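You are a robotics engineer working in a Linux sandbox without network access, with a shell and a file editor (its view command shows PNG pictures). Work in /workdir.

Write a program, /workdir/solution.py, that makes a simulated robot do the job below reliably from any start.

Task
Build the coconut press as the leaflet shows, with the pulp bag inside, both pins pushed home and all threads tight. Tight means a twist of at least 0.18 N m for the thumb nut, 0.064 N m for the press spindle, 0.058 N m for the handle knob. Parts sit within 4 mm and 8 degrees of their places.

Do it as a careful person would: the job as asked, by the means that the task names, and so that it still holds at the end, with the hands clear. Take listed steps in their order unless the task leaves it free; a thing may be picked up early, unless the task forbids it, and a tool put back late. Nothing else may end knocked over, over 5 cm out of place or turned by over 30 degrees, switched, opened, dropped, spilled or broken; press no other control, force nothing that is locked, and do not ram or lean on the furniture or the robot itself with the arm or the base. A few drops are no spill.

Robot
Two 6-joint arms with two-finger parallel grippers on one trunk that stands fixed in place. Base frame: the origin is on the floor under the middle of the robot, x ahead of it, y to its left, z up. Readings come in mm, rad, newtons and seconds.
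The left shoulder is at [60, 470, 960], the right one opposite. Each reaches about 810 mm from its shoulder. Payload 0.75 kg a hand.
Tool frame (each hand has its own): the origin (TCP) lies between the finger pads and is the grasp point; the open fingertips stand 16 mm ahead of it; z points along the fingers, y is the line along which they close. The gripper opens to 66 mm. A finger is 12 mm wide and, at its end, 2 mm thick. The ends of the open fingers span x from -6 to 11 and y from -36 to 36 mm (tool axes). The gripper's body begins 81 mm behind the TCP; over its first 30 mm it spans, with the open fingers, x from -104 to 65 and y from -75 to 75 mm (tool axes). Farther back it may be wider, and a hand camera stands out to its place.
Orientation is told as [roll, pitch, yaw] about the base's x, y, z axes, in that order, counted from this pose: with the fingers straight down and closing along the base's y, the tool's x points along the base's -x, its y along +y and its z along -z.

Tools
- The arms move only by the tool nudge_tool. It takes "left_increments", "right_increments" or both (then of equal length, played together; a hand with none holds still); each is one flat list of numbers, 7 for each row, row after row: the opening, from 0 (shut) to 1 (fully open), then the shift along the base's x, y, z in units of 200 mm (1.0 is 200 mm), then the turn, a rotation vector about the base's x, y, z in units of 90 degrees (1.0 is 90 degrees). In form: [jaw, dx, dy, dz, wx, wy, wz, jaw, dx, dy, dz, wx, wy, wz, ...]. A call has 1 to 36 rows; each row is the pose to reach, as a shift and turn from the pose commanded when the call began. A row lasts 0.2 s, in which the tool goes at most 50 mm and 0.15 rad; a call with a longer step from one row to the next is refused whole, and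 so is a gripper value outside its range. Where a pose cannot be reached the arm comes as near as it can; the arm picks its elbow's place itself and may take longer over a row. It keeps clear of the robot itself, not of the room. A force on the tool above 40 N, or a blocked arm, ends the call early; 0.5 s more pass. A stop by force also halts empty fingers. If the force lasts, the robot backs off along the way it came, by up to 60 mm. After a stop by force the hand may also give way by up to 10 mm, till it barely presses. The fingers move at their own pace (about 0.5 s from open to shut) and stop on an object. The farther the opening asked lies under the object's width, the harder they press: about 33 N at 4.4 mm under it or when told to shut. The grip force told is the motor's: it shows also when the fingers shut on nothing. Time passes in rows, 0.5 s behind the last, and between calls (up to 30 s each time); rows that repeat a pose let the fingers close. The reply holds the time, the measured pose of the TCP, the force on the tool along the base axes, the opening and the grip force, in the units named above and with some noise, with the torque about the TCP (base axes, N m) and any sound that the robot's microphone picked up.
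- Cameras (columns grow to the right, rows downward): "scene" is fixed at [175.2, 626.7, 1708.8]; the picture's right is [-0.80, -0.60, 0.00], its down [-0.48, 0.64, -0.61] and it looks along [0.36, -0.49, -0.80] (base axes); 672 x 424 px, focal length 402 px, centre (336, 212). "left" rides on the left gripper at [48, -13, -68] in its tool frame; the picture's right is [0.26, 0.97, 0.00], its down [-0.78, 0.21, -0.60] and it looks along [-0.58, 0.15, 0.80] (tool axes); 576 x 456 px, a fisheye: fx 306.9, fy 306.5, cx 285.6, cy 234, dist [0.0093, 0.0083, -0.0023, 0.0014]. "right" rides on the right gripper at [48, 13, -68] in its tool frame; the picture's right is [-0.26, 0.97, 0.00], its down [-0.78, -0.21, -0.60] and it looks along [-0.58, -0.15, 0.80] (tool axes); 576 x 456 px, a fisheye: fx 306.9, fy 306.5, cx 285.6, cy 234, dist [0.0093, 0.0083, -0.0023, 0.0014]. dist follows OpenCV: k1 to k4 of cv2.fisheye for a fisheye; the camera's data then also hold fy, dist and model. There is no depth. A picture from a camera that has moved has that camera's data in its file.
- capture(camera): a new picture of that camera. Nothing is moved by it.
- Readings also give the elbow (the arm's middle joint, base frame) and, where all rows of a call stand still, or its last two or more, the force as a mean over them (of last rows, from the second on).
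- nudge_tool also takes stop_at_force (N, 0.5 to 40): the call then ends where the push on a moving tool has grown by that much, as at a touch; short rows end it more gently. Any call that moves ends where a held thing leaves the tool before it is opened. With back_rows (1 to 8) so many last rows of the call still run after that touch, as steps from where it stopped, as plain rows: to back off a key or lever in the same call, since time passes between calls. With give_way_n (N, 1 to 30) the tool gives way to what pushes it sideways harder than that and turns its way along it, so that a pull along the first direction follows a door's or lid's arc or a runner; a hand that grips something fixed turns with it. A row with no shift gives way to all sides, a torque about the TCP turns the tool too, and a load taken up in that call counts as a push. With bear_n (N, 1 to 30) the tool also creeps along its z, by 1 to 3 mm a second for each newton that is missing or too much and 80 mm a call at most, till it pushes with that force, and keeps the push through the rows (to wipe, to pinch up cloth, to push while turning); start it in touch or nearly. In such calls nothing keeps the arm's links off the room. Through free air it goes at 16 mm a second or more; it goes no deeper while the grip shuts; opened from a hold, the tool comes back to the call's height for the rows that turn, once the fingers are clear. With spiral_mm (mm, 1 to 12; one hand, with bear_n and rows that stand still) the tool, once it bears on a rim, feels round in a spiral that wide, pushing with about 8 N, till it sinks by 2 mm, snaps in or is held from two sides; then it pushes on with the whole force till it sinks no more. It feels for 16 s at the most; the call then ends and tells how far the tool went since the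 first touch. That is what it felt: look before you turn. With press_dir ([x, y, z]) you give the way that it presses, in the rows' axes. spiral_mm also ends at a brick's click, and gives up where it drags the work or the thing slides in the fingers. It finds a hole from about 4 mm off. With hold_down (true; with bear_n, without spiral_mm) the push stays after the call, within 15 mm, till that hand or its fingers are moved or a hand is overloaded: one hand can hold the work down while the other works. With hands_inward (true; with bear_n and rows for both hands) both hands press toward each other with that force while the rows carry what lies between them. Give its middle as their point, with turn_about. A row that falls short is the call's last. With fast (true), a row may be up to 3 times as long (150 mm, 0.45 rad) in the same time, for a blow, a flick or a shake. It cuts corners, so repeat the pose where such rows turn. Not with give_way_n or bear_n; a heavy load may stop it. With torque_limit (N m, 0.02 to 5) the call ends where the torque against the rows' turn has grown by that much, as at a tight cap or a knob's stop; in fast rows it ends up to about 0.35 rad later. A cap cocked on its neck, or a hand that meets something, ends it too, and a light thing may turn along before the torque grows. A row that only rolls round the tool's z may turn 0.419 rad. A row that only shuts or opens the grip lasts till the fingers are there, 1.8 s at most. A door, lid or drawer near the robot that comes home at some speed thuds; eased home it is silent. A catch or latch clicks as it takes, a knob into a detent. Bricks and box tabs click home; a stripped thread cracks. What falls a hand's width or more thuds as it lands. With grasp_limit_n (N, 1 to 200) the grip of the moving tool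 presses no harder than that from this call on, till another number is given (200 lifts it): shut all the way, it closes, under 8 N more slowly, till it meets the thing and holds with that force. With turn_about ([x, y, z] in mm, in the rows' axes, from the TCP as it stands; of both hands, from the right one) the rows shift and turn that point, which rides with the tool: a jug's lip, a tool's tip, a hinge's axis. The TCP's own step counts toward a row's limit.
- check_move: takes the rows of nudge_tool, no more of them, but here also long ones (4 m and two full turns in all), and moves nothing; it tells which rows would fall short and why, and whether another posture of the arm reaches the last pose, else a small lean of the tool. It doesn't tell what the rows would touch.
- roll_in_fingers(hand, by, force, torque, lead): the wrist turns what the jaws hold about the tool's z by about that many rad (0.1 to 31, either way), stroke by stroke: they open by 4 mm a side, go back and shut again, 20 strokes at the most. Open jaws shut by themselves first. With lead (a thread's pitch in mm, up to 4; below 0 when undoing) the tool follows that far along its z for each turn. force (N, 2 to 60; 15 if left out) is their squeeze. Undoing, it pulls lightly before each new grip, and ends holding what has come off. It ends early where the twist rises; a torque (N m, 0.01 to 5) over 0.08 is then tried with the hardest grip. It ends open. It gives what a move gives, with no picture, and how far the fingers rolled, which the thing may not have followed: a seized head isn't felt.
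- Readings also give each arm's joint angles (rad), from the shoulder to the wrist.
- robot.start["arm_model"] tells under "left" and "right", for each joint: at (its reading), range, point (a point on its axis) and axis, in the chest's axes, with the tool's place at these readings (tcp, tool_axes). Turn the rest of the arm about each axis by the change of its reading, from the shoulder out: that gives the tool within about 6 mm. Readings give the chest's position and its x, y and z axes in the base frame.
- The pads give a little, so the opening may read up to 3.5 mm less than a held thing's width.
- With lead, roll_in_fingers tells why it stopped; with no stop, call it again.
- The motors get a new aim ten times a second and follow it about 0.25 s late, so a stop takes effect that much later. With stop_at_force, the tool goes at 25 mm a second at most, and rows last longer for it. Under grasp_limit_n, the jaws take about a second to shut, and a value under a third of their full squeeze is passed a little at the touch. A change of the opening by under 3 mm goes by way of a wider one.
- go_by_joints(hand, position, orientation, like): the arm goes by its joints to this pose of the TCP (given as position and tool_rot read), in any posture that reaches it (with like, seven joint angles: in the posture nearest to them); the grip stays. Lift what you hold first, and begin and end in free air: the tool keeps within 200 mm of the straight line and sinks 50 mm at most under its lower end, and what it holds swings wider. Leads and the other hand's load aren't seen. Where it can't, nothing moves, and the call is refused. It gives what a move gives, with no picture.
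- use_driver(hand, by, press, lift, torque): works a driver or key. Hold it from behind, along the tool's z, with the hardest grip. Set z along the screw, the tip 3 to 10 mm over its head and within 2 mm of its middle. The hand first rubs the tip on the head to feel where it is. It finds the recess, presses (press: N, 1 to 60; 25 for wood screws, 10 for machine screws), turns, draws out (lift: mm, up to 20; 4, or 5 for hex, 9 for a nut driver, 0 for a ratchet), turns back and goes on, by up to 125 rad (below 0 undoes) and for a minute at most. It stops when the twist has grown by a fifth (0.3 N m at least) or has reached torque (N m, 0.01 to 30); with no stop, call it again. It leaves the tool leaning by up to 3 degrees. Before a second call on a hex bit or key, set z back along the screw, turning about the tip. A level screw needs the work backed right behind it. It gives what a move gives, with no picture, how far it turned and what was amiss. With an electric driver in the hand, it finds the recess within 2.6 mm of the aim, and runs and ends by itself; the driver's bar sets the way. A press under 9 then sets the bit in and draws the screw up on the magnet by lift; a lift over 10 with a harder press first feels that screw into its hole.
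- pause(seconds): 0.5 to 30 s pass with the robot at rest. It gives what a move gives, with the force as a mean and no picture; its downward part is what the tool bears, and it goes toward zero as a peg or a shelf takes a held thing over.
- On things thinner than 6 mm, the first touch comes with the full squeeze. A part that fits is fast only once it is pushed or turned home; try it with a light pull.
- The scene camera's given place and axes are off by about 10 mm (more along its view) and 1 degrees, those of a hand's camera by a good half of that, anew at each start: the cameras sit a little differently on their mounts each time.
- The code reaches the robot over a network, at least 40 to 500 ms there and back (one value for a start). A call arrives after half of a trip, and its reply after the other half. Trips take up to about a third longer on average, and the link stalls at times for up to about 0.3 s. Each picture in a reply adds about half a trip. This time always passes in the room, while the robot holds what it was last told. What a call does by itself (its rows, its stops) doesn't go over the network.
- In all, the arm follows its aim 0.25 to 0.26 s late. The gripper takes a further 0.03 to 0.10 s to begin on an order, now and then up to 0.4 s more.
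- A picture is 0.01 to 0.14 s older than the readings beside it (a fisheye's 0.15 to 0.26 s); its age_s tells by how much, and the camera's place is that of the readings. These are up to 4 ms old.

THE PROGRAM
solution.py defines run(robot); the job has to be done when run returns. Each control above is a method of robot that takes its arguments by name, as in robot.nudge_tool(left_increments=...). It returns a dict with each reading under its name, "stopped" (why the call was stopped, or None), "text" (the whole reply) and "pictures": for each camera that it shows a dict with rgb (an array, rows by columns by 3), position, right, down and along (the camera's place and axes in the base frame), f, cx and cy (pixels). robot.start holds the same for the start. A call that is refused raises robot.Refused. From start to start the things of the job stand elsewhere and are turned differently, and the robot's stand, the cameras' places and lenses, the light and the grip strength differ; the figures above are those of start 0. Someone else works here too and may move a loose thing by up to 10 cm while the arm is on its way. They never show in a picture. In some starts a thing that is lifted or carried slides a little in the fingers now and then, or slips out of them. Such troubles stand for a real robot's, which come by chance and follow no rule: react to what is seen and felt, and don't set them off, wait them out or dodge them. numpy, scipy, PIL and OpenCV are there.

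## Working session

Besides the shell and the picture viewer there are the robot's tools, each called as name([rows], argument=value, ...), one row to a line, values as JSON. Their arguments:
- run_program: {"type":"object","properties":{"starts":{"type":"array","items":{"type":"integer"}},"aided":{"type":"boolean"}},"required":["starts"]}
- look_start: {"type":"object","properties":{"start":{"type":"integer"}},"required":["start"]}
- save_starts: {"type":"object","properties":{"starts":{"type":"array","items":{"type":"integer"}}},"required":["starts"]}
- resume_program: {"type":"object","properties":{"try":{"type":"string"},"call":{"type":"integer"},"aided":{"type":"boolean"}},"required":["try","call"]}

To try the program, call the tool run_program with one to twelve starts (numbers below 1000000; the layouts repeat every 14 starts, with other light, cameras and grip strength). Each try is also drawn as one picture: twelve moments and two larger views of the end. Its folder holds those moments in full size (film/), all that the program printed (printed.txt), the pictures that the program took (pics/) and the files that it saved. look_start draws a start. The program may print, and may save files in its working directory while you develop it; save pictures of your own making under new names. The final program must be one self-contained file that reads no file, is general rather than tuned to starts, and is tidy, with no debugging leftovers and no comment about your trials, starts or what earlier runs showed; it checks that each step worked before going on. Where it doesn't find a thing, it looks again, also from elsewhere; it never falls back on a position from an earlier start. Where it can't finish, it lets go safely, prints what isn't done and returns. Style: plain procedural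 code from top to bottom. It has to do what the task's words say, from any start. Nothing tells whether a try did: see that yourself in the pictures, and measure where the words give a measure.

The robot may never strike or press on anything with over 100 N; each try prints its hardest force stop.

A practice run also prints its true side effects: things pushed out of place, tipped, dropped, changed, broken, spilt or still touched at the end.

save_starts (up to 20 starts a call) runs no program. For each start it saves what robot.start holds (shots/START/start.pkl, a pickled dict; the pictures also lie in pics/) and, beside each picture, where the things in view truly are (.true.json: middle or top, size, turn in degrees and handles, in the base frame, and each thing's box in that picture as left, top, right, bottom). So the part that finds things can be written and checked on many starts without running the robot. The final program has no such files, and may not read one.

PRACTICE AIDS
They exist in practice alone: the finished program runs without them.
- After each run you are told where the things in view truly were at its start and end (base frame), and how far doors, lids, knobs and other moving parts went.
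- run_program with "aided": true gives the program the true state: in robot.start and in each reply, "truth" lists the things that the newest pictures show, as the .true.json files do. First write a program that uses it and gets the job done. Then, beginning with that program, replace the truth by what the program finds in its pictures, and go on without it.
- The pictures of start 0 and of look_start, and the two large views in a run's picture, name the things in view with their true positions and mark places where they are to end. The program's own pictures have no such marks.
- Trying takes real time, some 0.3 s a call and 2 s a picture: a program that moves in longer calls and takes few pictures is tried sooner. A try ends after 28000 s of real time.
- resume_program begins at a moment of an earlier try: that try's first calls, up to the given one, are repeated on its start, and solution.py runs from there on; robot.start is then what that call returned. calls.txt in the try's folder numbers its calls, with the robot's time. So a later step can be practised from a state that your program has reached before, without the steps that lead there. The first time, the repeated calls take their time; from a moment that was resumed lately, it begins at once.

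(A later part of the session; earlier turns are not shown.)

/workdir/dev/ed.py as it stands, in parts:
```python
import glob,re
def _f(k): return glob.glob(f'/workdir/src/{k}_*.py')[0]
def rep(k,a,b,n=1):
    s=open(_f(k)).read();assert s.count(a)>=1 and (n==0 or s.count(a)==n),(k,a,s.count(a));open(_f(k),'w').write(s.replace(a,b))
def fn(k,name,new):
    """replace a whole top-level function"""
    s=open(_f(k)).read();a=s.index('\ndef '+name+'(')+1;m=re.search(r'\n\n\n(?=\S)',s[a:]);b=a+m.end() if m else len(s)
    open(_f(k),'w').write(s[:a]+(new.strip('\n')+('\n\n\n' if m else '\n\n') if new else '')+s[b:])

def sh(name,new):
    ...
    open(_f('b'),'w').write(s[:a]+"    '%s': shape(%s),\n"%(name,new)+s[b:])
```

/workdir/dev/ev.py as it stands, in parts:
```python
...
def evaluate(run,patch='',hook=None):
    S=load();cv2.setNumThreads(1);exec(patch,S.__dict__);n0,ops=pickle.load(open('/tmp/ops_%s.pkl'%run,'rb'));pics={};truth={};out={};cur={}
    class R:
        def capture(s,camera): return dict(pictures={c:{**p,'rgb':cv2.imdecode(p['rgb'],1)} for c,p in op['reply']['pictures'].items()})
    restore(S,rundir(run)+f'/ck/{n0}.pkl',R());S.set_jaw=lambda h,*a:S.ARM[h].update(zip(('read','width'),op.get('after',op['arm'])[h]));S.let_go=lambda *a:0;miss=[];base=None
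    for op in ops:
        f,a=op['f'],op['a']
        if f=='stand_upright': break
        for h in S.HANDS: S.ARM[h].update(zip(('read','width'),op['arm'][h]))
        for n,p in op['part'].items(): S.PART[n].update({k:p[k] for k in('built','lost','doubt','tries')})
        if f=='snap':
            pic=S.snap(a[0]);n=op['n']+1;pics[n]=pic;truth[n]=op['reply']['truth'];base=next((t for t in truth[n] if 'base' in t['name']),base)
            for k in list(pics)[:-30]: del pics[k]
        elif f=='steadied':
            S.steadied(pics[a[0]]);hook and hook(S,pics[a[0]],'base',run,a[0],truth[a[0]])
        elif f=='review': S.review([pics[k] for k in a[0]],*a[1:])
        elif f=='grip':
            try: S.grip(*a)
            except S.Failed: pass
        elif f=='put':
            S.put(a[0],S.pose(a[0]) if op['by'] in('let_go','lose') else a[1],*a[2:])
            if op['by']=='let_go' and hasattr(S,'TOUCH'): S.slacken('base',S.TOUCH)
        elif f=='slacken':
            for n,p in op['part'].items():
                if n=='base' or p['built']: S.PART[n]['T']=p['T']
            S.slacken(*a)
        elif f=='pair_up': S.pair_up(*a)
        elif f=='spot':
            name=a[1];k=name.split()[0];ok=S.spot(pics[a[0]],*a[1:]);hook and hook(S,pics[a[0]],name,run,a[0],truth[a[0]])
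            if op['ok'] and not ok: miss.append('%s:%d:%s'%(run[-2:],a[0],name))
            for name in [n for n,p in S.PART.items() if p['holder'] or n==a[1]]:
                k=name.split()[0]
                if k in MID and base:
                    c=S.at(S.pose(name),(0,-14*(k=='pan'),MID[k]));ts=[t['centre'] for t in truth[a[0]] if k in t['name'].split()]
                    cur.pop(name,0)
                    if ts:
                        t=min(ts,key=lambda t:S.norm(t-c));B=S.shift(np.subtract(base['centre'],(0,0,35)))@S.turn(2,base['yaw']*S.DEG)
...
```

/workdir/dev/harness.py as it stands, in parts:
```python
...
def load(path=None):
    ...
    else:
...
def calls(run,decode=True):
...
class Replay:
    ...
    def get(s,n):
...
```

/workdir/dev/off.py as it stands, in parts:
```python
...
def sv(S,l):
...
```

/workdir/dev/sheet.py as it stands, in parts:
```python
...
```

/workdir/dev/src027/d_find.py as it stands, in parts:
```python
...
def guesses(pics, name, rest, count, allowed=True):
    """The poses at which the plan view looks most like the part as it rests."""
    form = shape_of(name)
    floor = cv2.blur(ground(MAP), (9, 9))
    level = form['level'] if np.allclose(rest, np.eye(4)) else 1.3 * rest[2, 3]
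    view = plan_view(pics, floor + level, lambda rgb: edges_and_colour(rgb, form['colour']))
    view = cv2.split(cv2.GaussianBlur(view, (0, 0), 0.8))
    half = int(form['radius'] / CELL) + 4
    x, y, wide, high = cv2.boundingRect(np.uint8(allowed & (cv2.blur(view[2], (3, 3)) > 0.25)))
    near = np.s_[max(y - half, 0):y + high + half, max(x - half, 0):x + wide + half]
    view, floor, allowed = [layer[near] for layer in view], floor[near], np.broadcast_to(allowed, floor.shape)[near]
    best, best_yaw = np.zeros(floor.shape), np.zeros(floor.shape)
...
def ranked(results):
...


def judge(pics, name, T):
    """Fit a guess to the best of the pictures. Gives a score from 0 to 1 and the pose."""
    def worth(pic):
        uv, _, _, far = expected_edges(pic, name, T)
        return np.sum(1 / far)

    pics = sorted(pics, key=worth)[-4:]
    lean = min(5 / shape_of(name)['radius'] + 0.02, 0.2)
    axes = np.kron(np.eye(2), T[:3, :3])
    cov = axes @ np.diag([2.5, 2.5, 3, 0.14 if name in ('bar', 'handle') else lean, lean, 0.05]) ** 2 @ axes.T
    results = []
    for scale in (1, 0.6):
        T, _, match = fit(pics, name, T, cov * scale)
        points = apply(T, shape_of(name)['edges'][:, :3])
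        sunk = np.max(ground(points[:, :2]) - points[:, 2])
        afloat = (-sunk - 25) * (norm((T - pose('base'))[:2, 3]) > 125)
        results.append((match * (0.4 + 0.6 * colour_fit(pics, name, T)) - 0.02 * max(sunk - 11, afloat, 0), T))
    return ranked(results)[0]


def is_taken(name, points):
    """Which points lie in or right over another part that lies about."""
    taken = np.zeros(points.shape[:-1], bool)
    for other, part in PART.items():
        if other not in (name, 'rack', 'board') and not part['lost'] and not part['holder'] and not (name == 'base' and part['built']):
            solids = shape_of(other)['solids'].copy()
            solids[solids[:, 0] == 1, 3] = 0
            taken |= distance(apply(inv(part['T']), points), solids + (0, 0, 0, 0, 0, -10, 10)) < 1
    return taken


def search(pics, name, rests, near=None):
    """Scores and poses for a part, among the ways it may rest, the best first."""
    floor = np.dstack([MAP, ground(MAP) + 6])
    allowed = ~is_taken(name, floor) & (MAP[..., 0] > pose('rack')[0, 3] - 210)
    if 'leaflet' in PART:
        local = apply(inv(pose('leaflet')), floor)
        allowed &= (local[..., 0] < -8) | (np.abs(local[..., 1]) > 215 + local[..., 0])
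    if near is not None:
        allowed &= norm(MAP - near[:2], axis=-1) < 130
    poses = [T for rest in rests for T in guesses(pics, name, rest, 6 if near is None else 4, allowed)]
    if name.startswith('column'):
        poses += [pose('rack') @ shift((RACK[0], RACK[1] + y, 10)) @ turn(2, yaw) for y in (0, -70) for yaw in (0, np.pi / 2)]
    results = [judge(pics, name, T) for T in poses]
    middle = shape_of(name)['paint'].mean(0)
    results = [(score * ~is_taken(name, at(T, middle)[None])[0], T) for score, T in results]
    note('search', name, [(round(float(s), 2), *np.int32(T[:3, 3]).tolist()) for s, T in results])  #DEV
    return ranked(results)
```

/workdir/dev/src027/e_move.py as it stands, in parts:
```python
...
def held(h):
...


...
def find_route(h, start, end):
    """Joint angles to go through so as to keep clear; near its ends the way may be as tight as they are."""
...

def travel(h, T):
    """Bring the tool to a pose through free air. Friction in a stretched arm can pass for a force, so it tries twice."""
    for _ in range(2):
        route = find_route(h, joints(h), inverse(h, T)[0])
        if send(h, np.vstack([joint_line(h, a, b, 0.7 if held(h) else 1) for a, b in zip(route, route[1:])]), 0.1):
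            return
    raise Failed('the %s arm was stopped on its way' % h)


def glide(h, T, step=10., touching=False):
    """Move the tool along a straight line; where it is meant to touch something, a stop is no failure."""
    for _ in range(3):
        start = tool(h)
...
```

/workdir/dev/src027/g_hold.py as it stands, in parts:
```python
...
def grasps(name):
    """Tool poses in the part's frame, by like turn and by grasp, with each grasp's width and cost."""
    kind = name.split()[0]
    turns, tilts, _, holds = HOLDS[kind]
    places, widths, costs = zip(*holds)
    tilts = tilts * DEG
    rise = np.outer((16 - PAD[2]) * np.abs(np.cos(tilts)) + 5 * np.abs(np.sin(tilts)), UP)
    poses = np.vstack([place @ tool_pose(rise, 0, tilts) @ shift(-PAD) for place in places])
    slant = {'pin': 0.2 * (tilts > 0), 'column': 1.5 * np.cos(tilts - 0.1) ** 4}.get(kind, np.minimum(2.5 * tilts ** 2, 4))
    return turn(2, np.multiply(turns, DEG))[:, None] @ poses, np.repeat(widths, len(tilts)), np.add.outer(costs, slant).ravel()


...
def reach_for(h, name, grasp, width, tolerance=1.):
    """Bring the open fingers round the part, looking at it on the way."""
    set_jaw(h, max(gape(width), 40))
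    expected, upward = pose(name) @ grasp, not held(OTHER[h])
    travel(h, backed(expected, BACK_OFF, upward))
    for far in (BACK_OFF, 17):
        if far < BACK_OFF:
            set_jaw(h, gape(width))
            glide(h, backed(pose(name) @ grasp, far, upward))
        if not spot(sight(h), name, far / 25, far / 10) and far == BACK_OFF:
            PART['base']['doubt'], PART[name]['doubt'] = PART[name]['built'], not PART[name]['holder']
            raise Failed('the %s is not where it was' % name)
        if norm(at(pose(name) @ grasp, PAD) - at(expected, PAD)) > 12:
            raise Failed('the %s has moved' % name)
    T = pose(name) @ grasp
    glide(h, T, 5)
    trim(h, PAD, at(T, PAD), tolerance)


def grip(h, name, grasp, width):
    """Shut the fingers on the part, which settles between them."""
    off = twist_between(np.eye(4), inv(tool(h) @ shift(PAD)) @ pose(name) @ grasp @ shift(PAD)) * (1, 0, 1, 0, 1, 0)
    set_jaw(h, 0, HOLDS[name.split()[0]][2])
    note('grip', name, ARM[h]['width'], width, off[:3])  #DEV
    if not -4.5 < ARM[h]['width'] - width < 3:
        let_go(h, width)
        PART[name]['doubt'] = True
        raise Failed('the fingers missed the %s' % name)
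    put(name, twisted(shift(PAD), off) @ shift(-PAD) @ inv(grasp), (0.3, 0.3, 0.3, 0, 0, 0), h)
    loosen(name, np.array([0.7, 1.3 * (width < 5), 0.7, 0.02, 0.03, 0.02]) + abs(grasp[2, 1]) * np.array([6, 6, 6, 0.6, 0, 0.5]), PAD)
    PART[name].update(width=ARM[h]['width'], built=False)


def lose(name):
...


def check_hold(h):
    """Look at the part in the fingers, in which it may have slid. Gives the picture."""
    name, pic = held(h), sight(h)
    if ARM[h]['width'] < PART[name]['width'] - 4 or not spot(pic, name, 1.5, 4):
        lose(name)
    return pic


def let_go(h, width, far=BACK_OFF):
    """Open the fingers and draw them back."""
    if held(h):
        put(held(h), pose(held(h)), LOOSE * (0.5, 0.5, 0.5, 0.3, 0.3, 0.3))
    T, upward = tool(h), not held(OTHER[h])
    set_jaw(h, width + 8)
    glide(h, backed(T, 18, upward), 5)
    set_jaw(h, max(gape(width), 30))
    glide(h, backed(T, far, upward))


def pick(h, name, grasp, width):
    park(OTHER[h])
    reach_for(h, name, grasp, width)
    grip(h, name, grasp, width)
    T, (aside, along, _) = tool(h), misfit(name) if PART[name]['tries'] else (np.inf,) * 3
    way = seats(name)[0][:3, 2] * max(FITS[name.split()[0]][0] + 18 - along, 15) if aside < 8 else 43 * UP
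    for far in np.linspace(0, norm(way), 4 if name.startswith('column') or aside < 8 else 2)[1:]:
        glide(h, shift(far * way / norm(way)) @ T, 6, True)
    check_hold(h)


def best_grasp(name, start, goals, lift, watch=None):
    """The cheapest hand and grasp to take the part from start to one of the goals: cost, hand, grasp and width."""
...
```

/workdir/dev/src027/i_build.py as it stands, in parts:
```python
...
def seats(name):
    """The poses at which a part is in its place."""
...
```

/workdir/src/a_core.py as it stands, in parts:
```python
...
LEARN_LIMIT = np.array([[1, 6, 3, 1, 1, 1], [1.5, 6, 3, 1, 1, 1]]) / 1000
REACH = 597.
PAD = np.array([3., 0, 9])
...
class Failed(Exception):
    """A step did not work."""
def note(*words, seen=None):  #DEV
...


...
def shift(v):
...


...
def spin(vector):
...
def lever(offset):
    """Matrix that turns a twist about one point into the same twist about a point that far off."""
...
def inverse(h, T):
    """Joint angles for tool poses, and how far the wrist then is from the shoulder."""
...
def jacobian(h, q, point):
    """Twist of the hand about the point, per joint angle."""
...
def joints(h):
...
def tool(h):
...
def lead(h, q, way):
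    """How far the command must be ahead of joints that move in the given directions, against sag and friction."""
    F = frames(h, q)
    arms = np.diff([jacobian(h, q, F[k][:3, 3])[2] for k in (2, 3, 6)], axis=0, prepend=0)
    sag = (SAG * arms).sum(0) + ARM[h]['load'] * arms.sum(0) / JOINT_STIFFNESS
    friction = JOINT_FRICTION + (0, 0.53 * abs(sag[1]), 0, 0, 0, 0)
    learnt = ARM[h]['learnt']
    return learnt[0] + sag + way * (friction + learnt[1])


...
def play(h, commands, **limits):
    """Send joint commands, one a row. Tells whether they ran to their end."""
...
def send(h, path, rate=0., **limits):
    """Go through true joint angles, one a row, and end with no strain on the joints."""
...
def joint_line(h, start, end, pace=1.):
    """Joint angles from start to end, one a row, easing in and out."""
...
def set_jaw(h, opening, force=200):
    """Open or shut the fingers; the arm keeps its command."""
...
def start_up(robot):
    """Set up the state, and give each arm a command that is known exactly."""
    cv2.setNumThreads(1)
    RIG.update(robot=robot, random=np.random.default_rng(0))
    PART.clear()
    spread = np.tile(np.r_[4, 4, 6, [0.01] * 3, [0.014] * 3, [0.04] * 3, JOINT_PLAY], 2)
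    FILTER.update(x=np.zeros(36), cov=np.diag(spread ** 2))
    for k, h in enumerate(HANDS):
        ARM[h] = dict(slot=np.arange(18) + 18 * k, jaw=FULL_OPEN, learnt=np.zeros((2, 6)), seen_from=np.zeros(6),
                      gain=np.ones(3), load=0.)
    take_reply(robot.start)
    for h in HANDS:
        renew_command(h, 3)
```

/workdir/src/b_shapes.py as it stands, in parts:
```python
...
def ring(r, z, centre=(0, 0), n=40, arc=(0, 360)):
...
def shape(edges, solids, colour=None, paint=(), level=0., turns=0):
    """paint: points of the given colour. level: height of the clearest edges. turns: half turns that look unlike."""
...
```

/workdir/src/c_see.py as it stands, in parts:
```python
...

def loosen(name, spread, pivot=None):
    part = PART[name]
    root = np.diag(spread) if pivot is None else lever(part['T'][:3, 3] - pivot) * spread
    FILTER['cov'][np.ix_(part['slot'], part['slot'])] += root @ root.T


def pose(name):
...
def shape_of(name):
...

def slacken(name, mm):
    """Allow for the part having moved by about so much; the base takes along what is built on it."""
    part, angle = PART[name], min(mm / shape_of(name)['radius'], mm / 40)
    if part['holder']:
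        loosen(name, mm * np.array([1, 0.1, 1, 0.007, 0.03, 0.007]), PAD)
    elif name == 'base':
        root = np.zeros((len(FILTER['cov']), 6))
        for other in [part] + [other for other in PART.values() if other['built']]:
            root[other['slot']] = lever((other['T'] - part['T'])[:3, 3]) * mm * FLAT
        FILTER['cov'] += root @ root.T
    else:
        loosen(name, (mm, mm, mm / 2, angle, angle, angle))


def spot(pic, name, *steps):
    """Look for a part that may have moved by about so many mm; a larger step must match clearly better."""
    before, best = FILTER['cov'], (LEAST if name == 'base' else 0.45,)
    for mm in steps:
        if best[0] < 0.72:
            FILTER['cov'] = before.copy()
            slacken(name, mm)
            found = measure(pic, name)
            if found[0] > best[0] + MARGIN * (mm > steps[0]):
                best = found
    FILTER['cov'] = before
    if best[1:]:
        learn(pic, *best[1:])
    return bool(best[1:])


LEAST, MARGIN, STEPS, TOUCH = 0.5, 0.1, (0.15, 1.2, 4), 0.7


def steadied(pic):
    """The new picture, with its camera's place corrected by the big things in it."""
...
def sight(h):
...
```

View /workdir/pics/a.png

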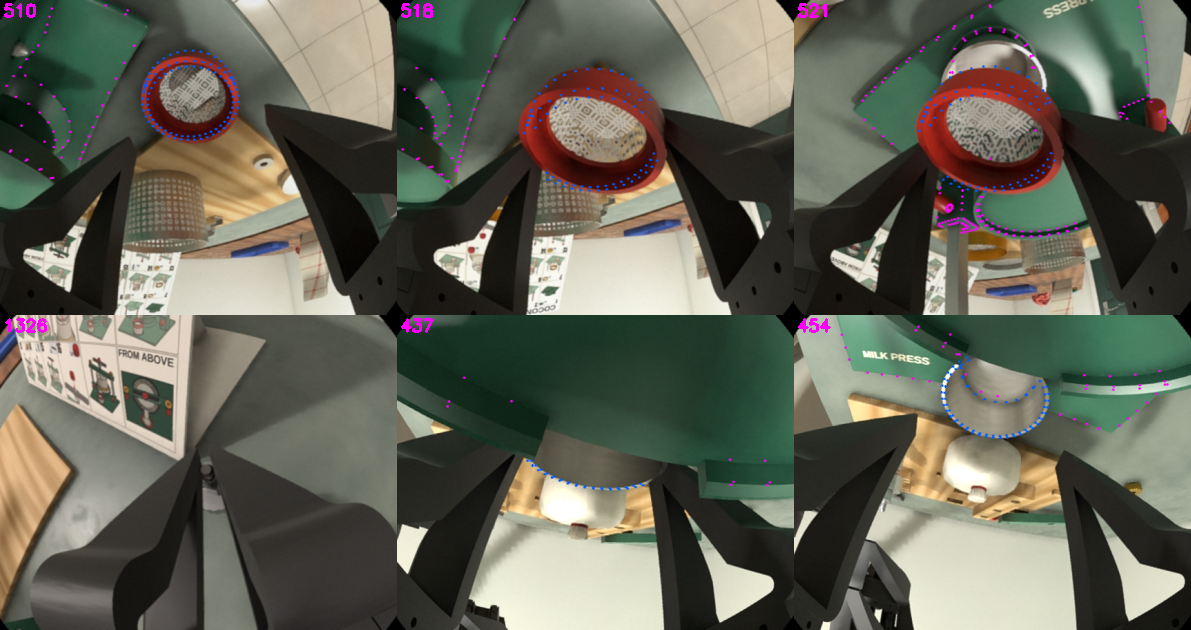

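```bash
cd /workdir/dev; cat t4.py off.py par.sh; cat ../runs/027_*/log.txt | python3 -c "
import sys,collections,numpy as np
D=collections.defaultdict(list);cur=None
for l in sys.stdin:
    w=l.split()
    if w[2] in('PLAN','clear'): cur=w[3];n=None;best=0
    if cur and w[2]=='saw' and w[3]==cur:
        if n in(None,w[0]): n=w[0];best=max(best,float(w[w.index('chi')-1]))
    if cur and w[2] in('grip','FAILED'): D[cur].append(int(100*best));cur=None
for k,v in D.items(): print(k,*sorted(v))"
```

```text
from off import *
S=load();ims=[]
for l in eval(sys.argv[1]):
    pics,truth=sv(S,l);t0=time.time();log=[];S.note=lambda *a,**k:log.append(a)
    out=[]
    for p in pics: p['other arm']=(np.zeros((1,1,3)),np.ones(1))
    for n in S.BY_SIZE: sc,T=S.search(pics,n,S.rests_of(n))[0];S.put(n,S.with_hole_found(pics,n,T) if n[:3]=='col' else T,S.LOOSE);S.PART[n].update(score=sc,lost=sc<.25)
    for n in S.BY_SIZE:
        f=S.shape_of(n);c=S.at(S.pose(n),(0,0,(f['solids'][:,5].min()+f['solids'][:,6].max())/2))
        d=[S.norm((c-t['centre'])) for t in truth if n.split()[0] in t['name'].split()]
        (S.PART[n]['score']<.48 or d and min(d)>19) and out.append('%s%d%s'%(n[:3],100*S.PART[n]['score'],'(!%d)'%min(d) if d and min(d)>19 else ''))
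    print(l,*out,round(time.time()-t0))
    for p in pics: p.pop('grain',0)
    pickle.dump((S.PART,S.FILTER,log),open(f'st{l}.pkl','wb'))
from harness import *
from sheet import sheet,label
def runof(l): return f'0{"09" if l<12 else "10"}_start{l+14}'
def survey_pics(S,l):
    R=Replay(runof(l),S);S.start_up(R);pics=[];truth={}
    while R.n+1<len(R.L):
        n,kw,_=R.L[R.n+1]
        if n=='capture': pics.append(S.snap(kw['camera']));truth.update({(t['name'],round(t['centre'][0]/6),round(t['centre'][1]/6)):t for t in R.truth})
        else: S.take_reply(R.nudge_tool())
    return pics,list(truth.values())
def overlay(S,pic,items,scale=2,crop=None):
    im=cv2.resize(pic['rgb'],None,fx=scale,fy=scale,interpolation=cv2.INTER_CUBIC)
    for k,(name,T) in enumerate(items):
        for u in S.expected_edges(pic,name,T)[0]: cv2.circle(im,(int(((u[0]+.5)*scale-.5)*8),int(((u[1]+.5)*scale-.5)*8)),7,[(255,0,255),(0,60,255),(255,255,0)][k%3],-1,cv2.LINE_AA,3)
    if crop is not None: im=im[max(0,int(crop[1]*scale)):int(crop[3]*scale),max(0,int(crop[0]*scale)):int(crop[2]*scale)]
    return im
def sv(S,l):
    pics,truth,A,P,F=pickle.load(open(f'/workdir/dev/sv{l}.pkl','rb'));S.ARM.update(A);S.PART.clear();S.PART.update(P);S.FILTER.update(F);return pics,truth
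def crops(S,pics,P,n=2,half=40,scale=3):
    """n best crops round a point"""
    P=np.array([P],float);ok=[p for p in pics if S.sample(p['clear'],S.pixels(p,P))[0]]
    ok.sort(key=lambda p:S.norm(p['camera'][:3,3]-P));out=[]
    for p in ok[:n]:
        u=S.pixels(p,P)[0];out.append(cv2.resize(cv2.getRectSubPix(p['rgb'],(2*half,2*half),tuple(map(float,u))),None,fx=scale,fy=scale,interpolation=cv2.INTER_CUBIC))
    return out
def side(S,p,T,r,z0,z1,k=4,name=None):
    """picture laid on the plane through the part's axis that faces the camera; ticks every 10 mm"""
    e=S.at(S.inv(T),p['camera'][:3,3]);u=np.cross([0,0,1],e);u/=S.norm(u)
    a,z=np.arange(-r,r,1/k),np.arange(z1,z0,-1/k)
    im=cv2.remap(p['rgb'],np.float32(S.pixels(p,S.apply(T,a[None,:,None]*u+z[:,None,None]*S.UP))),None,cv2.INTER_CUBIC)
    for t in range(-(-z0//10)*10,z1,10): y=int((z1-t)*k);im[y:y+1,:10]=255;im[y:y+1,int(r*k)-1:int(r*k)+2]=(255,0,255);cv2.putText(im,str(t),(10,y+4),0,.35,(255,255,0))
    for t in range(-(r//10)*10,r,10): im[:8,int((t+r)*k)]=255
    cv2.putText(im,'el%d'%np.degrees(np.arctan2(e[2]-(z0+z1)/2,S.norm(e[:2]))),(30,20),0,.4,(255,0,255))
    return im
def pack(ims,W=1200,out='/workdir/pics/a.png'):
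    rows=[[]]
    for i in ims:
        if sum(j.shape[1] for j in rows[-1])+i.shape[1]>W: rows.append([])
        rows[-1].append(i)
    R=[np.hstack([np.pad(i,((0,max(j.shape[0] for j in r)-i.shape[0]),(0,0),(0,0))) for i in r]) for r in rows if r];w=max(r.shape[1] for r in R)
    cv2.imwrite(out,np.vstack([np.pad(r,((0,0),(0,w-r.shape[1]),(0,0))) for r in R])[...,::-1])
def seen_pics(S,run,pred):
    """(pic,name,T,match,call) for logged sightings"""
    n0=int(open(rundir(run)+'/n0').read());seen={}
    for s in stream(rundir(run)+'/seen.pkl'):
        if pred(s): seen.setdefault(s[0],[]).append(s)
    out=[];w={}
    for n,(name,kw,r) in enumerate(calls(run,False),n0):
        if 'left_width' in r: w={h:r[h+'_width'] for h in S.HANDS}
        if name=='capture' and n in seen and len(seen[n])<8:
            h=kw['camera'];p=dict(r['pictures'][h]);T=S.shift(p['position']);T[:3,:3]=S.Rotation.from_matrix(np.c_[p['right'],p['down'],p['along']]).as_matrix()
            p.update(hand=h,width=w[h],read=S.inverse(h,T@S.inv(S.camera_mount(h,np.zeros(6))))[0],rgb=cv2.GaussianBlur(cv2.imdecode(p['rgb'],1),(0,0),.6));S.attend(p)
            for s in seen[n]: out.append((dict(p,camera=s[4]),s[1],s[3],s[2],n))
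    return out
def flat(S,p,T,a0,a1,b0,b1,k):
    """picture laid on the x-y plane of T"""
    a,b=np.arange(a0,a1,1/k),np.arange(b1,b0,-1/k)
    im=cv2.remap(p['rgb'],np.float32(S.pixels(p,S.apply(T,np.stack(np.broadcast_arrays(a[None],b[:,None],0),-1)))),None,cv2.INTER_CUBIC);im=np.uint8(255*(im/255)**.7)
    for t in range(-(-b0//10)*10,b1,10): y=int((b1-t)*k);im[y:y+1,:10]=255;cv2.putText(im,str(t),(10,y+4),0,.35,(255,255,0))
    for t in range(-(-a0//10)*10,a1,10): im[:8,int((t-a0)*k)]=255
    return im
#!/bin/bash
python $1 "range(7)" $2 > /tmp/o1 2>&1 & python $1 "range(7,14)" $2 > /tmp/o2 2>&1; wait; cat /tmp/o1 /tmp/o2 | sed 's/np.float64//g'
bag 59 65 65 67 68 68 71 72 74 74
washer 93 93 94 95 95 95 96 100
knob 63 67 74 75 83 88
column 71 75 75 78 79 81 82 82 82 84 84 85 86 88 88 88 89 89 90 90 93 93 95 95
pin 0 0 0 0 0 0 68 78 80 80 81 82 83 83 83 83 83 84 84 84 84 85 85 87 91
cup 67 68 71 72 73 73 74 74 75 79 83 83 83 86 89 90
nut 82 83 85 86 87 87 91 94 95 98 100
sieve 30 54 84 85 87 89 90 93 97
pan 61 82 83 90 91
dish 71 79 81 95 97
barrel 28 72 90 93 96 97 100 100 100 100
disc 77 77 82 91 91
bar 84 85 97 99
spindle 80 81 83 83 84 86
handle 79 81 87 98
```

```bash
cd /workdir/dev; cat > t5.py <<'E'
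from off import *
S=load()
for l in eval(sys.argv[1]):
    pics,truth=sv(S,l);P,F,_=pickle.load(open(f'st{l}.pkl','rb'));S.PART.update(P);S.FILTER.update(F);out=[]
    for p in pics: p['other arm']=(np.zeros((1,1,3)),np.ones(1))
    for n in S.BY_SIZE[1:]:
        if n[:3] in('col','pin'): continue
        T=S.pose(n);f=S.shape_of(n);m=f['paint'].mean(0);ts=[t for t in truth if n.split()[0] in t['name'].split() and S.norm(S.at(T,m)-t['centre'])<45]
        if not ts: continue
        t=ts[0]['tilt'];a=S.judge(pics,n,T);b=S.ranked([S.judge(pics,n,T@S.shift(m)@S.spin(.3*w)@S.shift(-m)) for w in S.ring(1,0,n=5)[:,:3]])[0]
        ti=lambda T:np.degrees(np.arccos(min(T[2,2],1)))
        if max(abs(ti(T)-t),abs(ti(b[1])-t)*(b[0]>a[0]))>5.5 or t>9: out.append('%s t%d: %.0f(%.2f) %.0f(%.2f) |'%(n[:4],t,ti(T),a[0],ti(b[1]),b[0]))
    print(l,*out)
E
bash par.sh t5.py
```

```text
0 cup t18: 5(0.52) 19(0.53) | nut  t0: 1(0.61) 6(0.75) | wash t0: 4(0.67) 7(0.72) |
1 bar t25: 26(0.54) 35(0.59) | disc t13: 14(0.70) 14(0.74) | bag t15: 12(0.55) 15(0.54) | nut  t0: 5(0.67) 9(0.69) | wash t0: 1(0.76) 8(0.79) | wash t47: 3(0.40) 28(0.51) |
2 siev t27: 2(0.54) 28(0.73) | cup t17: 11(0.49) 17(0.50) | nut  t0: 7(0.66) 3(0.68) |
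3 wash t0: 5(0.72) 8(0.73) |
4 disc t10: 10(0.71) 10(0.72) | cup t18: 10(0.52) 17(0.53) | hand t27: 1(0.69) 24(0.69) |
5 hand t0: 6(0.53) 2(0.56) | wash t0: 6(0.66) 11(0.69) | wash t0: 3(0.54) 21(0.57) |
6 disc t12: 12(0.73) 13(0.74) | siev t20: 3(0.60) 21(0.76) | wash t0: 2(0.57) 7(0.59) |
7 pan t10: 9(0.56) 8(0.58) | disc t10: 9(0.64) 9(0.64) | bag t13: 10(0.57) 14(0.53) | cup t16: 9(0.39) 16(0.45) |
8
9 bar t19: 18(0.93) 19(0.89) | disc t13: 13(0.69) 13(0.69) | hand t0: 3(0.80) 6(0.83) |
10 bar t24: 23(0.82) 24(0.83) |
11 cup t17: 13(0.49) 19(0.56) | wash t0: 3(0.74) 6(0.75) | wash t0: 1(0.64) 7(0.65) |
12 pan t10: 9(0.63) 9(0.63) | bag t10: 7(0.66) 8(0.62) | hand t0: 5(0.69) 10(0.73) | nut  t0: 2(0.79) 12(0.79) | wash t0: 2(0.65) 6(0.67) |
13 hand t25: 11(0.69) 21(0.68) |
```

```bash
cd /workdir/dev; ./S 027_33 | grep -A1 STROKE | cut -c1-420;  ./S 027_31 981 | grep -A1 STROKE | cut -c1-700; ./S 027_40 1130 | grep -A1 STROKE | cut -c1-500; python - <<'E'
from harness import *
t=None;o=[]
for n,(name,kw,r) in enumerate(calls('027_start33',False)):
    if 800<=n<=825 or 1240<=n<=1262: o.append('%s%d:%.1f'%(name[0],len(kw.get('left_increments',[]))//7,r.get('t',t)-t))
    t=r.get('t',t)
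print(*o)
E
```

```text
791 STROKE left 5.00 300.00 2 @6.6| -3 @5.2| 8 @4.3| 6 @3.4| -3 2 -1 2 5 -7 4 6 2 2 7 @2.3| 4 3 -5 4 6 -1 3 2 6 2 3 4 8 8 -2 0 3 -3 4 10 @1.1| 2 2 6 -3 3 8 0 0 4 3 1 1 0 7 -5 5 7 0 3 4 @0.2| -1 -3 -3 2 17 37 38 @-0.8|
919 TIGHT nut 1 True 1.79 -0.93 0.01
--
943 STROKE right 5.00 300.00 4 @8.9| 8 @7.7| 6 @6.6| 2 @5.6| 6 @4.8| 2 @3.6| 3 5 11 26 17 18 @2.6| 19 20 8(3mm) 40 41 @1.6|
1023 TIGHT nut 2 True 0.66 1.10 0.01
--
1058 STROKE left 25.00 135.00 -2 @16.9| -3 @15.6| -8 @14.0| -5 @12.5| 0 @11.0| -1 @9.5| 2 @8.2| 8 @6.6| -6 @5.1| 9 @3.6| 20 21 @2.1|
1129 TIGHT spindle True 0.42 1.77 0.01
--
1232 STROKE left 30.00 135.00 0 @5.5| -1 @5.2| 5 @5.0| -3 @4.8| 1 @4.3| -2 @3.9| 0(3mm) @3.5| -6 @3.2| 2 @3.0| 2 @2.5| -4 0(3mm) -3 @2.1| -3 0 -3 -6 -12 -10 -10 4 1 @1.8| 2 5 5 -5 -4 6 0 0 8 @1.4| -7 -3 -3 -2 -16 3 6 4 6 @0.9| 2 2 -1 5 0 -4 -1 4 -4 @0.6| 3 -2 -1 -7 10 -9 16 13 @0.2|
1385 TIGHT hard 42:11 80:8 118:20 151:32 199:18 231:32 270:32 312:31 360:20 395:14 435:27 477:16 522:9 559:14
981 STROKE left 45.00 120.00 -6 @17.5| -7 @16.2| 0(3mm) @14.8| 4 @13.4| 6 @12.2| -7(3mm) @10.9| -3(3mm) @9.5| -5 @8.2| -6 @6.8| -15 @5.5| -12 @4.2| 3 15 0 @2.9| 12 20 5 6 -1 -1 0 2 4 11 @2.0| -1 1 -7 2 -5 10 -3 18 3 2 @1.7| 14 14 17 4 8 -1 11 -3 1 7 3 @1.6| 9 15 7 -1 5 9 0 -1 4 12 11 @1.4| 5 4 2 -3 -2 15 0 21 -2 15 @1.4| 13 13 10 -3 14 5 1 10 9 6 7 14 14 3 22 @1.3| 8 19 -4 8 -11 25 -6 -4 6 4 @1.4| 7 5 -5 -1 2 13 6 18 23 @1.1|
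1210 TIGHT spindle True 1.05 0.81 0.01
--
1283 STROKE left 50.00 120.00 -19 @5.8| -10 @5.9| -5 @5.8| -15 @5.6| 4 @5.2| -8 @5.0| 5 @4.6| -8 @4.3| 3 @4.1| -8 @3.9| -1 @3.5| 6 @3.2| -26 @2.9| 2 @3.0| -9 @2.4| -26 -3 -9 -3 @2.0| -10 -22 -21 -24 -16 6 0 1 @1.6| -9 5 0 -29 -7 0 2 15 @1.1| 12 9 8 2 -5 -11 6 10 6 1 -3 @0.9| 3 1 9 1 -2 -7 2 0 21(3mm) @0.6| 5 9 6 6 -6 -7 -3 3 14(3mm) @0.2| 8 8 6 5 18 3 -8 10 13 -16 7 18 @-0.1| 10 8 1 10 10 -1 0 9(3mm) -8(3mm) -2 9 @0.0| 9 7 16 14 @0.1|
1560 TIGHT hard 35:2 80:15 115:4 160:3 198:-1 237:13 277:2 316:22 353:13 396:32 437:-4 474:29 514:13 549:26
1153 STROKE left 0.00 300.00 7 @6.7| 5 @5.5| 7(3mm) @4.5| 3(3mm) @3.5| 3 6 6 6 10 5 -1 @2.5| 2(3mm) 0(3mm) 0(3mm) 5(3mm) 0 7 5 8 0 4 5 3 -3 7(3mm) 8 -1 @2.0| 9(3mm) 7(3mm) 4(3mm) 9 -1 0(3mm) 1 5(3mm) 6(3mm) 1 5(3mm) 3 6 13(3mm) 20 15(3mm) 46 32(3mm) @0.6|
1309 TIGHT nut 2 True 3.01 -0.97 0.02
--
1377 STROKE right 5.00 195.00 6 @17.3| 10(3mm) @15.3| 1(3mm) @13.6| 3 @11.4| 7 @9.3| -1 @7.0| 6(4mm) @4.7| 13 15 12 8 23 26 @2.5|
1470 TIGHT spindle True 1.85 1.83 0.00
--
1534 STROKE right 20.00 165.00 -3 @5.4| 1 @4.9| -1 @4.3| -8 @4.0| -5 @3.4| -3 @2.8| -5 @2.5| -3 @2.5| -6 -1 -1 0 1 3 3 2 3 0 0 @1.7| -1 2 -12 3 4 0 5 4 3 -1 4 @1.2| 1 1 -2 5 4 -5 6 -6 1 2 0 @0.7| -3 4 0 -1 -3 2 0 0 1 6 -2 @0.1| -2 -5(3mm) 3(3mm) 16 17 @-0.3|
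1718 TIGHT hard 23:20 66:22 96:34 141:34 178:34 225:25 262:28 305:23 340:24 380:33 422:12 465:17 505:15 549:19
n2:1.4 n36:7.8 n6:1.8 n2:1.2 n36:7.9 n6:1.8 c0:0.0 n3:1.4 n2:1.6 n36:7.9 n6:1.9 n2:1.2 n36:7.8 n6:1.8 c0:0.0 n3:1.4 n3:1.3 n2:1.4 n36:7.8 n6:1.8 n2:1.2 n36:7.9 n6:1.8 c0:0.0 n3:1.4 n3:1.2 n8:2.5 n3:1.2 n3:1.2 n3:1.2 n3:1.2 n2:1.8 n21:4.9 n2:1.2 n21:4.8 c0:0.0 n3:1.5 n2:1.6 n21:4.8 n2:1.2 n21:4.8 c0:0.0 n2:2.1 n21:4.8 n2:1.3 n21:4.9 c0:0.0 n3:1.5 n3:1.2
```

```bash
cd /workdir/dev; for r in 027_start31 027_start33 027_start40 026_start5 025_start5; do grep -E "started|STROKE|    step|TIGHT [nsk]" ../runs/$r/log.txt | python3 -c "
import sys,re,math
o=[]
for l in sys.stdin:
    w=re.sub(r'[][]',' ',l).split()
    if w[2]=='started': k=int(w[6]) or 24;a=15*min(max(k-2,1),12)/360;s='start %.2f z%s'%(a,w[5]);first=None
    elif w[2]=='step' and 'a' in dir(): a+=float(w[3])/6.283
    elif w[2]=='TIGHT' and 'a' in dir(): o.append('%s %s total %.2f'%(w[3],s,a))
print(' | '.join(o))"; done; ./S 027_31 673 950 | grep -A1 STROKE | cut -c1-420; ./S 027_40 1005 1130 | grep -A1 STROKE | cut -c1-420
```

```text
nut start 0.46 z-2.9 total 6.22 | nut start 0.38 z-3.6 total 6.18 | spindle start 0.17 z-0.2 total 6.81 | knob start 0.21 z1. total 7.96
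nut start 0.12 z-2.9 total 6.23 | nut start 0.25 z-0.3 total 6.20 | spindle start 0.25 z-0.9 total 4.10 | knob start 0.21 z1.2 total 6.12
nut start 0.25 z-1.5 total 6.23 | nut start 0.25 z-1.6 total 5.96 | spindle start 0.12 z-0. total 4.16 | knob start 0.38 z0.5 total 6.06
673 STROKE right 0.00 300.00 9 @6.6| 7 @5.6| 1 @4.4| 2 @3.2| 4 6 1 3 2 4 -2 8 4 7 4 3 10 6 3 @2.1| 5 2 1 2 0 3 11 3 3 6 5 5 4 7 6 5 -1 0 5 6 @1.1| 9 6 8 6 5 7 4 4 -3 3 6 5 4 17 35 25 27 28 29 27 27 21 13 30 34 @-0.1|
798 TIGHT nut 1 True 1.52 -0.65 0.02
--
824 STROKE left 0.00 300.00 5 @5.9| 1 @4.8| 9 @3.8| 6 @2.9| 0 8 7 5 2 4 2 5 6 -4 5 5 4 -2 3 1 6 1 -4 3 @1.7| -2 0 1 0 -1 -2 -3 4 -1 3 3 2 7 3 1 3 6 8 9 10 @0.6| 7 11 -3 5 -3 -7 8 5 0 -2 1 2 -2 5 5 12 19 11 28 35 31 @-0.3|
950 TIGHT nut 2 True 0.46 -1.43 0.01
1005 STROKE right 5.00 300.00 3 @7.7| 0 @6.3| 2 @4.9| 2 @3.5| 5 7 7 4 2 2 3 4 8 3 4 2 @2.3| 4 4 2 3 2 6 4 -1 6 6 10 3 -1 6 4 5 -3 2 6 1 @1.1| 6 2 4 9 8 -4 5 4 7 6 4 5 6 5 4 7 2 6 6 15 @-0.0| 20 14 4 39 30 @-1.2|
1130 TIGHT nut 1 True 0.21 -1.21 0.02Traceback (most recent call last):
  File "<string>", line 6, in <module>
    if w[2]=='started': k=int(w[6]) or 24;a=15*min(max(k-2,1),12)/360;s='start %.2f z%s'%(a,w[5]);first=None
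                          ~~~^^^^^^
ValueError: invalid literal for int() with base 10: '90.00'
Traceback (most recent call last):
  File "<string>", line 6, in <module>
    if w[2]=='started': k=int(w[6]) or 24;a=15*min(max(k-2,1),12)/360;s='start %.2f z%s'%(a,w[5]);first=None
                          ~~~^^^^^^
ValueError: invalid literal for int() with base 10: '105.00'
```

```bash
cd /workdir/dev; cat > /tmp/e1.py <<'E'
from ed import *
# ---- core
rep('a',"ARM[h]['load'] * arms.sum(0)","WEIGHTS.get(str(held(h)).split()[0], 0) * arms.sum(0)")
rep('a',"gain=np.ones(3), load=0.)","gain=np.ones(3))")
rep('a',"REACH = 597.","WEIGHTS = {'column': 1, 'pan': 0.9, 'dish': 1.1, 'barrel': 1.2, 'bag': 1.5, 'disc': 0.8, 'bar': 2}\nREACH = 597.")
# ---- see
rep('c','''def loosen(''','''def tie(name, T, spread):
    """Note that a part stands at this pose on the base, and shares the doubt about the base."""
    put(name, T, np.zeros(6))
    cov, slot, base = FILTER['cov'], PART[name]['slot'], PART['base']['slot']
    link = lever((T - pose('base'))[:3, 3])
    cov[slot] = link @ cov[base]
    cov[:, slot] = cov[:, base] @ link.T
    loosen(name, spread)


def loosen(''')
rep('c',"def slacken(name, mm):","def slacken(name, mm, eye=None):")
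rep('c',"""        loosen(name, mm * np.array([1, 0.1, 1, 0.007, 0.03, 0.007]), PAD)""",
"""        rock = 0.006 + 0.002 * mm
        loosen(name, mm * np.array([1, 0.1 if eye == part['holder'] else 1, 1, rock, 0.03, rock]), PAD)""")
rep('c',"(LEAST if name == 'base' else 0.45,)","(0.5 if name == 'base' else 0.45,)")
rep('c',"            slacken(name, mm)\n","            slacken(name, mm, pic['hand'])\n")
rep('c',"MARGIN * (mm","0.1 * (mm")
rep('c',"LEAST, MARGIN, STEPS, TOUCH = 0.5, 0.1, (0.15, 1.2, 4), 0.7\n\n\n","")
rep('c',"*STEPS)","0.15, 1.2, 4)")
# ---- find
fn('d','ground','''
def ground(xy, name=None):
    """Height of the table, or of the board or plate that lies there, leaving out the named thing."""
    height = np.full(xy.shape[:-1], TABLE)
    for plate in {'rack', 'board', 'base'} & set(PART) - {name}:
        local = (xy - pose(plate)[:2, 3]) @ pose(plate)[:2, :2]
        height[np.all(np.abs(local) < shape_of(plate)['solids'][0, 3:5], axis=-1)] = TABLE + 10
    return height
''')
rep('d',"cv2.blur(ground(MAP), (9, 9))","cv2.blur(ground(MAP, name), (9, 9))")
rep('d',"ground(points[:, :2]) -","ground(points[:, :2], name) -")
rep('d',"solids = shape_of(other)['solids'].copy()","solids = shape_of(other)['solids'][2 * (other == 'base' and name in PART):].copy()")
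rep('d',"""    middle = shape_of(name)['paint'].mean(0)
    results = [(score""","""    middle = shape_of(name)['paint'].mean(0)
    if name.split()[0] in ('cup', 'sieve', 'washer'):
        tipped = [ranked(results)[0][1] @ shift(middle) @ spin(0.3 * way) @ shift(-middle) for way in ring(1, 0, n=5)[:, :3]]
        score, T = ranked([judge(pics, name, T) for T in tipped])[0]
        results.append((score + (-0.09 if name.startswith('washer') else 0.01), T))
    results = [(score""")
# ---- move
fn('e','travel','''
def travel(h, T):
    """Bring the tool to a pose through free air. Friction in a stretched arm can pass for a force, so it may try again."""
    for attempt in range(5):
        route = find_route(h, joints(h), inverse(h, T)[0])
        pace = (0.7 if held(h) else 1) / (1 + attempt / 2)
        if send(h, np.vstack([joint_line(h, a, b, pace) for a, b in zip(route, route[1:])]), 0.1):
            return
        if attempt and inverse(h, tool(h))[1] < REACH - 55:
            break
    raise Failed('the %s arm was stopped on its way' % h)
''')
fn('e','trim','''
def trim(h, T, local, tolerance=0.5, loose_axis=(0, 0, 0)):
    """Bring the tool to a pose, most exactly at one of its points: each big joint is urged harder till it creeps there."""
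    urge, weight = np.full((3, 6), 0.75), np.eye(3) - 0.65 * np.outer(loose_axis, loose_axis)
    for attempt in range(10):
        point, q, command = at(tool(h), local), ARM[h]['read'], inverse(h, ARM[h]['command'])[0]
        miss, J = weight @ (at(T, local) - point), weight @ jacobian(h, joints(h), point)[:3]
        wrist = (inverse(h, T)[0] - joints(h))[3:]
        wrist *= (np.abs(wrist) > 0.016 * tolerance) * (attempt < 2)
        note('  trim', at(T, local) - point, wrist * 1000)  #DEV
        if norm(miss) < tolerance * (1 + attempt / 10) and not wrist.any():
            return
        miss -= J[:, 3:] @ wrist
        steps = [np.linalg.lstsq(np.r_[J * (*use, 0, 0, 0), 25 * np.eye(6)], np.r_[miss, np.zeros(6)], rcond=None)[0].round(6)
                 for use in np.ndindex(2, 2, 2)][not wrist.any():]
        step = min(steps, key=lambda step: norm(miss - J @ step) + 0.25 * np.count_nonzero(step))
        way, used = np.sign(step), (np.sign(step).astype(int), np.arange(6))
        rest = q + lead(h, q, 0)
        kept = rest + np.clip(command - rest, -JOINT_FRICTION / 2, JOINT_FRICTION / 2)
        kept[3:] = command[3:] + wrist
        push = np.where(way, q + step + lead(h, q, way * urge[used]), kept)
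        play(h, [push, push, np.where(way, rest + step / 2, kept)])
        short = way * (q + step - ARM[h]['read']) / (lead(h, q, 1) - lead(h, q, 0))
        urge[used] += np.clip(0.7 * short, -0.3, 0.25) + 0.05 * np.sign(short)
''')
# ---- hold
rep('g',"trim(h, PAD, at(T, PAD), tolerance)","trim(h, T, PAD, tolerance)")
rep('g',"0.2 * (tilts > 0)","0.7 * (tilts < 0)")
rep('g',"- width < 3:","- width < (7 if width < 5 else 3):")
rep('g',"PART[name].update(width=ARM[h]['width'], built=False)","PART[name].update(width=min(ARM[h]['width'], width), built=False)")
fn('g','check_hold','''
def check_hold(h):
    """Feel for the part in the fingers and look at it, as it may have slid. Gives the picture."""
    name, pic = held(h), sight(h)
    if ARM[h]['width'] < PART[name]['width'] - 4:
        lose(name)
    spot(pic, name, 1.5, 4, 7)
    return pic
''')
rep('g',"""    T, upward = tool(h), not held(OTHER[h])
    set_jaw(h, width + 8)""","""    T, upward = tool(h), not held(OTHER[h])
    slacken('base', 0.7 * (norm((T - pose('base'))[:2, 3]) < 150))
    set_jaw(h, width + 8)""")
rep('g',"""        glide(h, shift(far * way / norm(way)) @ T, 6, True)
    check_hold(h)
""","""        glide(h, shift(far * way / norm(way)) @ T, 6, True)
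    if ARM[h]['width'] < PART[name]['width'] - 4 or not spot(sight(h), name, 1.5, 4, 7):
        glide(h, shift(5 * way / norm(way)) @ T, 6, True)
        lose(name)
""")
E
python /tmp/e1.py
python - <<'E'
s=open('ev.py').read()
s=s.replace("if op['by']=='let_go' and hasattr(S,'TOUCH'): S.slacken('base',S.TOUCH)","if op['by']=='let_go': S.slacken('base',.7*(S.norm((S.pose(a[0])-S.pose('base'))[:2,3])<150))")
s=s.replace("        for n,p in op['part'].items(): S.PART[n].update","        for n,p in op['part'].items():\n            if hasattr(S,'TIE') and n[:3]=='col' and p['built'] and not S.PART[n]['built']: S.RIG['swapped']=op.get('swapped',S.RIG.get('swapped'));S.tie(n,S.seats(n)[0],S.TIE)\n        for n,p in op['part'].items(): S.PART[n].update")
s=s.replace("ok=S.spot(pics[a[0]],*a[1:])","ok=S.spot(pics[a[0]],name,*(S.SIDE_STEPS if hasattr(S,'SIDE_STEPS') and S.PART[name]['holder']==S.OTHER[pics[a[0]]['hand']] and a[2:]==(.5,) else a[2:]))")
open('ev.py','w').write(s)
E
ls /tmp/ops_* | wc -l; python ev.py '' 'SIDE_STEPS=(1,3)' 'SIDE_STEPS=(1,3);TIE=(.4,.4,.6,.004,.004,.02)' 'SIDE_STEPS=(1,3);TIE=(.5,.5,.6,.01,.01,.02)'
```

```text
12
PATCH 
  l 120 rms 1.49 colu 1.2 pin 1.3 cup 2.3 siev 1.2 dish 1.4 barr 1.3 bag 0.8 disc 1.3 bar 2.3 wash 1.9 pan 1.3
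  P 86 rms 1.21 colu 0.9 pin 1.3 cup 1.6 siev 1.1 dish 1.2 barr 0.9 bag 2.1 disc 1.1 bar 0.9 wash 1.5 pan 0.9
  worst 34:437:cupl=3.7 40:761:barl=3.6 40:752:barl=3.6 40:954:washerl=3.4 40:966:washerP=3.4 33:440:cupl=3.2 40:384:cupl=3.1 31:497:bagP=3.0 40:786:barl=2.9 38:460:pinl=2.9
  missed 40:276:pin 1
PATCH SIDE_STEPS=(1,3)
  l 120 rms 1.49 colu 1.2 pin 1.3 cup 2.3 siev 1.2 dish 1.4 barr 1.3 bag 0.8 disc 1.3 bar 2.3 wash 1.9 pan 1.3
  P 86 rms 1.21 colu 0.9 pin 1.3 cup 1.6 siev 1.1 dish 1.2 barr 0.9 bag 2.1 disc 1.1 bar 0.9 wash 1.5 pan 0.9
  worst 34:437:cupl=3.7 40:761:barl=3.6 40:752:barl=3.6 40:954:washerl=3.4 40:966:washerP=3.4 33:440:cupl=3.2 40:384:cupl=3.1 31:497:bagP=3.0 40:786:barl=2.9 38:460:pinl=2.9
  missed 40:276:pin 1Traceback (most recent call last):
  File "/tmp/e1.py", line 1, in <module>
    from ed import *
ModuleNotFoundError: No module named 'ed'
multiprocessing.pool.RemoteTraceback: 
"""
Traceback (most recent call last):
  File "/workdir/dev/ev.py", line 15, in evaluate
    if hasattr(S,'TIE') and n[:3]=='col' and p['built'] and not S.PART[n]['built']: S.RIG['swapped']=op.get('swapped',S.RIG.get('swapped'));S.tie(n,S.seats(n)[0],S.TIE)
                                                                                                                                            ^^^^^
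AttributeError: module 'sol' has no attribute 'tie'. Did you mean: 'TIE'?
"""

The above exception was the direct cause of the following exception:

Traceback (most recent call last):
  File "/workdir/dev/ev.py", line 51, in <module>
    with Pool(2) as p: res=p.starmap(evaluate,[(r,patch) for r in RUNS],1)
                           ~~~~~~~~~^^^^^^^^^^^^^^^^^^^^^^^^^^^^^^^^^^^^^^
AttributeError: module 'sol' has no attribute 'tie'
```

```bash
cd /workdir/dev; python - < /tmp/e1.py && python ev.py '' 'SIDE_STEPS=(1,3)' 'SIDE_STEPS=(1,3);TIE=(.4,.4,.6,.004,.004,.02)' 'SIDE_STEPS=(1,3);TIE=(.5,.5,.6,.01,.01,.02)' 2>&1 | tail -22
```

```text
PATCH 
  l 120 rms 1.54 colu 1.4 pin 1.7 cup 2.3 siev 1.1 dish 1.4 barr 1.2 bag 0.8 disc 1.3 bar 1.1 wash 1.9 pan 1.4
  P 86 rms 1.19 colu 1.0 pin 1.4 cup 1.4 siev 1.1 dish 1.2 barr 0.6 bag 1.8 disc 1.0 bar 0.9 wash 1.5 pan 0.9
  worst 40:256:pinl=6.2 34:437:cupl=3.7 40:224:columnl=3.6 38:483:pinl=3.6 40:954:washerl=3.6 40:966:washerP=3.5 33:440:cupl=3.2 40:384:cupl=3.0 33:425:pinP=2.9 38:485:pinl=2.8
  missed 28:148:knob 38:430:pin 2 38:509:pin 2 38:532:pin 2
PATCH SIDE_STEPS=(1,3)
  l 120 rms 1.54 colu 1.4 pin 1.7 cup 2.3 siev 1.1 dish 1.4 barr 1.2 bag 0.8 disc 1.3 bar 1.1 wash 1.9 pan 1.4
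  P 86 rms 1.19 colu 1.0 pin 1.4 cup 1.4 siev 1.1 dish 1.2 barr 0.6 bag 1.8 disc 1.0 bar 0.9 wash 1.5 pan 0.9
  worst 40:256:pinl=6.2 34:437:cupl=3.7 40:224:columnl=3.6 38:483:pinl=3.6 40:954:washerl=3.6 40:966:washerP=3.5 33:440:cupl=3.2 40:384:cupl=3.0 33:425:pinP=2.9 38:485:pinl=2.8
  missed 28:148:knob 38:430:pin 2 38:509:pin 2 38:532:pin 2
PATCH SIDE_STEPS=(1,3);TIE=(.4,.4,.6,.004,.004,.02)
  l 120 rms 1.45 colu 1.4 pin 1.5 cup 2.2 siev 1.1 dish 1.3 barr 1.0 bag 0.7 disc 1.3 bar 1.2 wash 1.9 pan 1.2
  P 86 rms 1.14 colu 1.0 pin 1.3 cup 1.3 siev 1.1 dish 1.2 barr 0.5 bag 1.8 disc 0.9 bar 0.9 wash 1.5 pan 0.8
  worst 40:256:pinl=6.2 34:437:cupl=3.6 40:224:columnl=3.6 40:954:washerl=3.5 40:966:washerP=3.4 33:440:cupl=3.2 31:630:washerl=2.4 40:491:dishl=2.4 38:460:pinl=2.3 33:601:bagP=2.3
  missed 28:148:knob
PATCH SIDE_STEPS=(1,3);TIE=(.5,.5,.6,.01,.01,.02)
  l 120 rms 1.45 colu 1.4 pin 1.5 cup 2.2 siev 1.1 dish 1.3 barr 1.0 bag 0.7 disc 1.3 bar 1.2 wash 1.9 pan 1.2
  P 86 rms 1.14 colu 1.0 pin 1.3 cup 1.3 siev 1.1 dish 1.2 barr 0.5 bag 1.8 disc 0.9 bar 0.9 wash 1.5 pan 0.8
  worst 40:256:pinl=6.2 34:437:cupl=3.6 40:224:columnl=3.6 40:966:washerP=3.4 40:954:washerl=3.4 33:440:cupl=3.2 31:630:washerl=2.5 40:491:dishl=2.4 38:460:pinl=2.3 33:601:bagP=2.3
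  missed 28:148:knob
```

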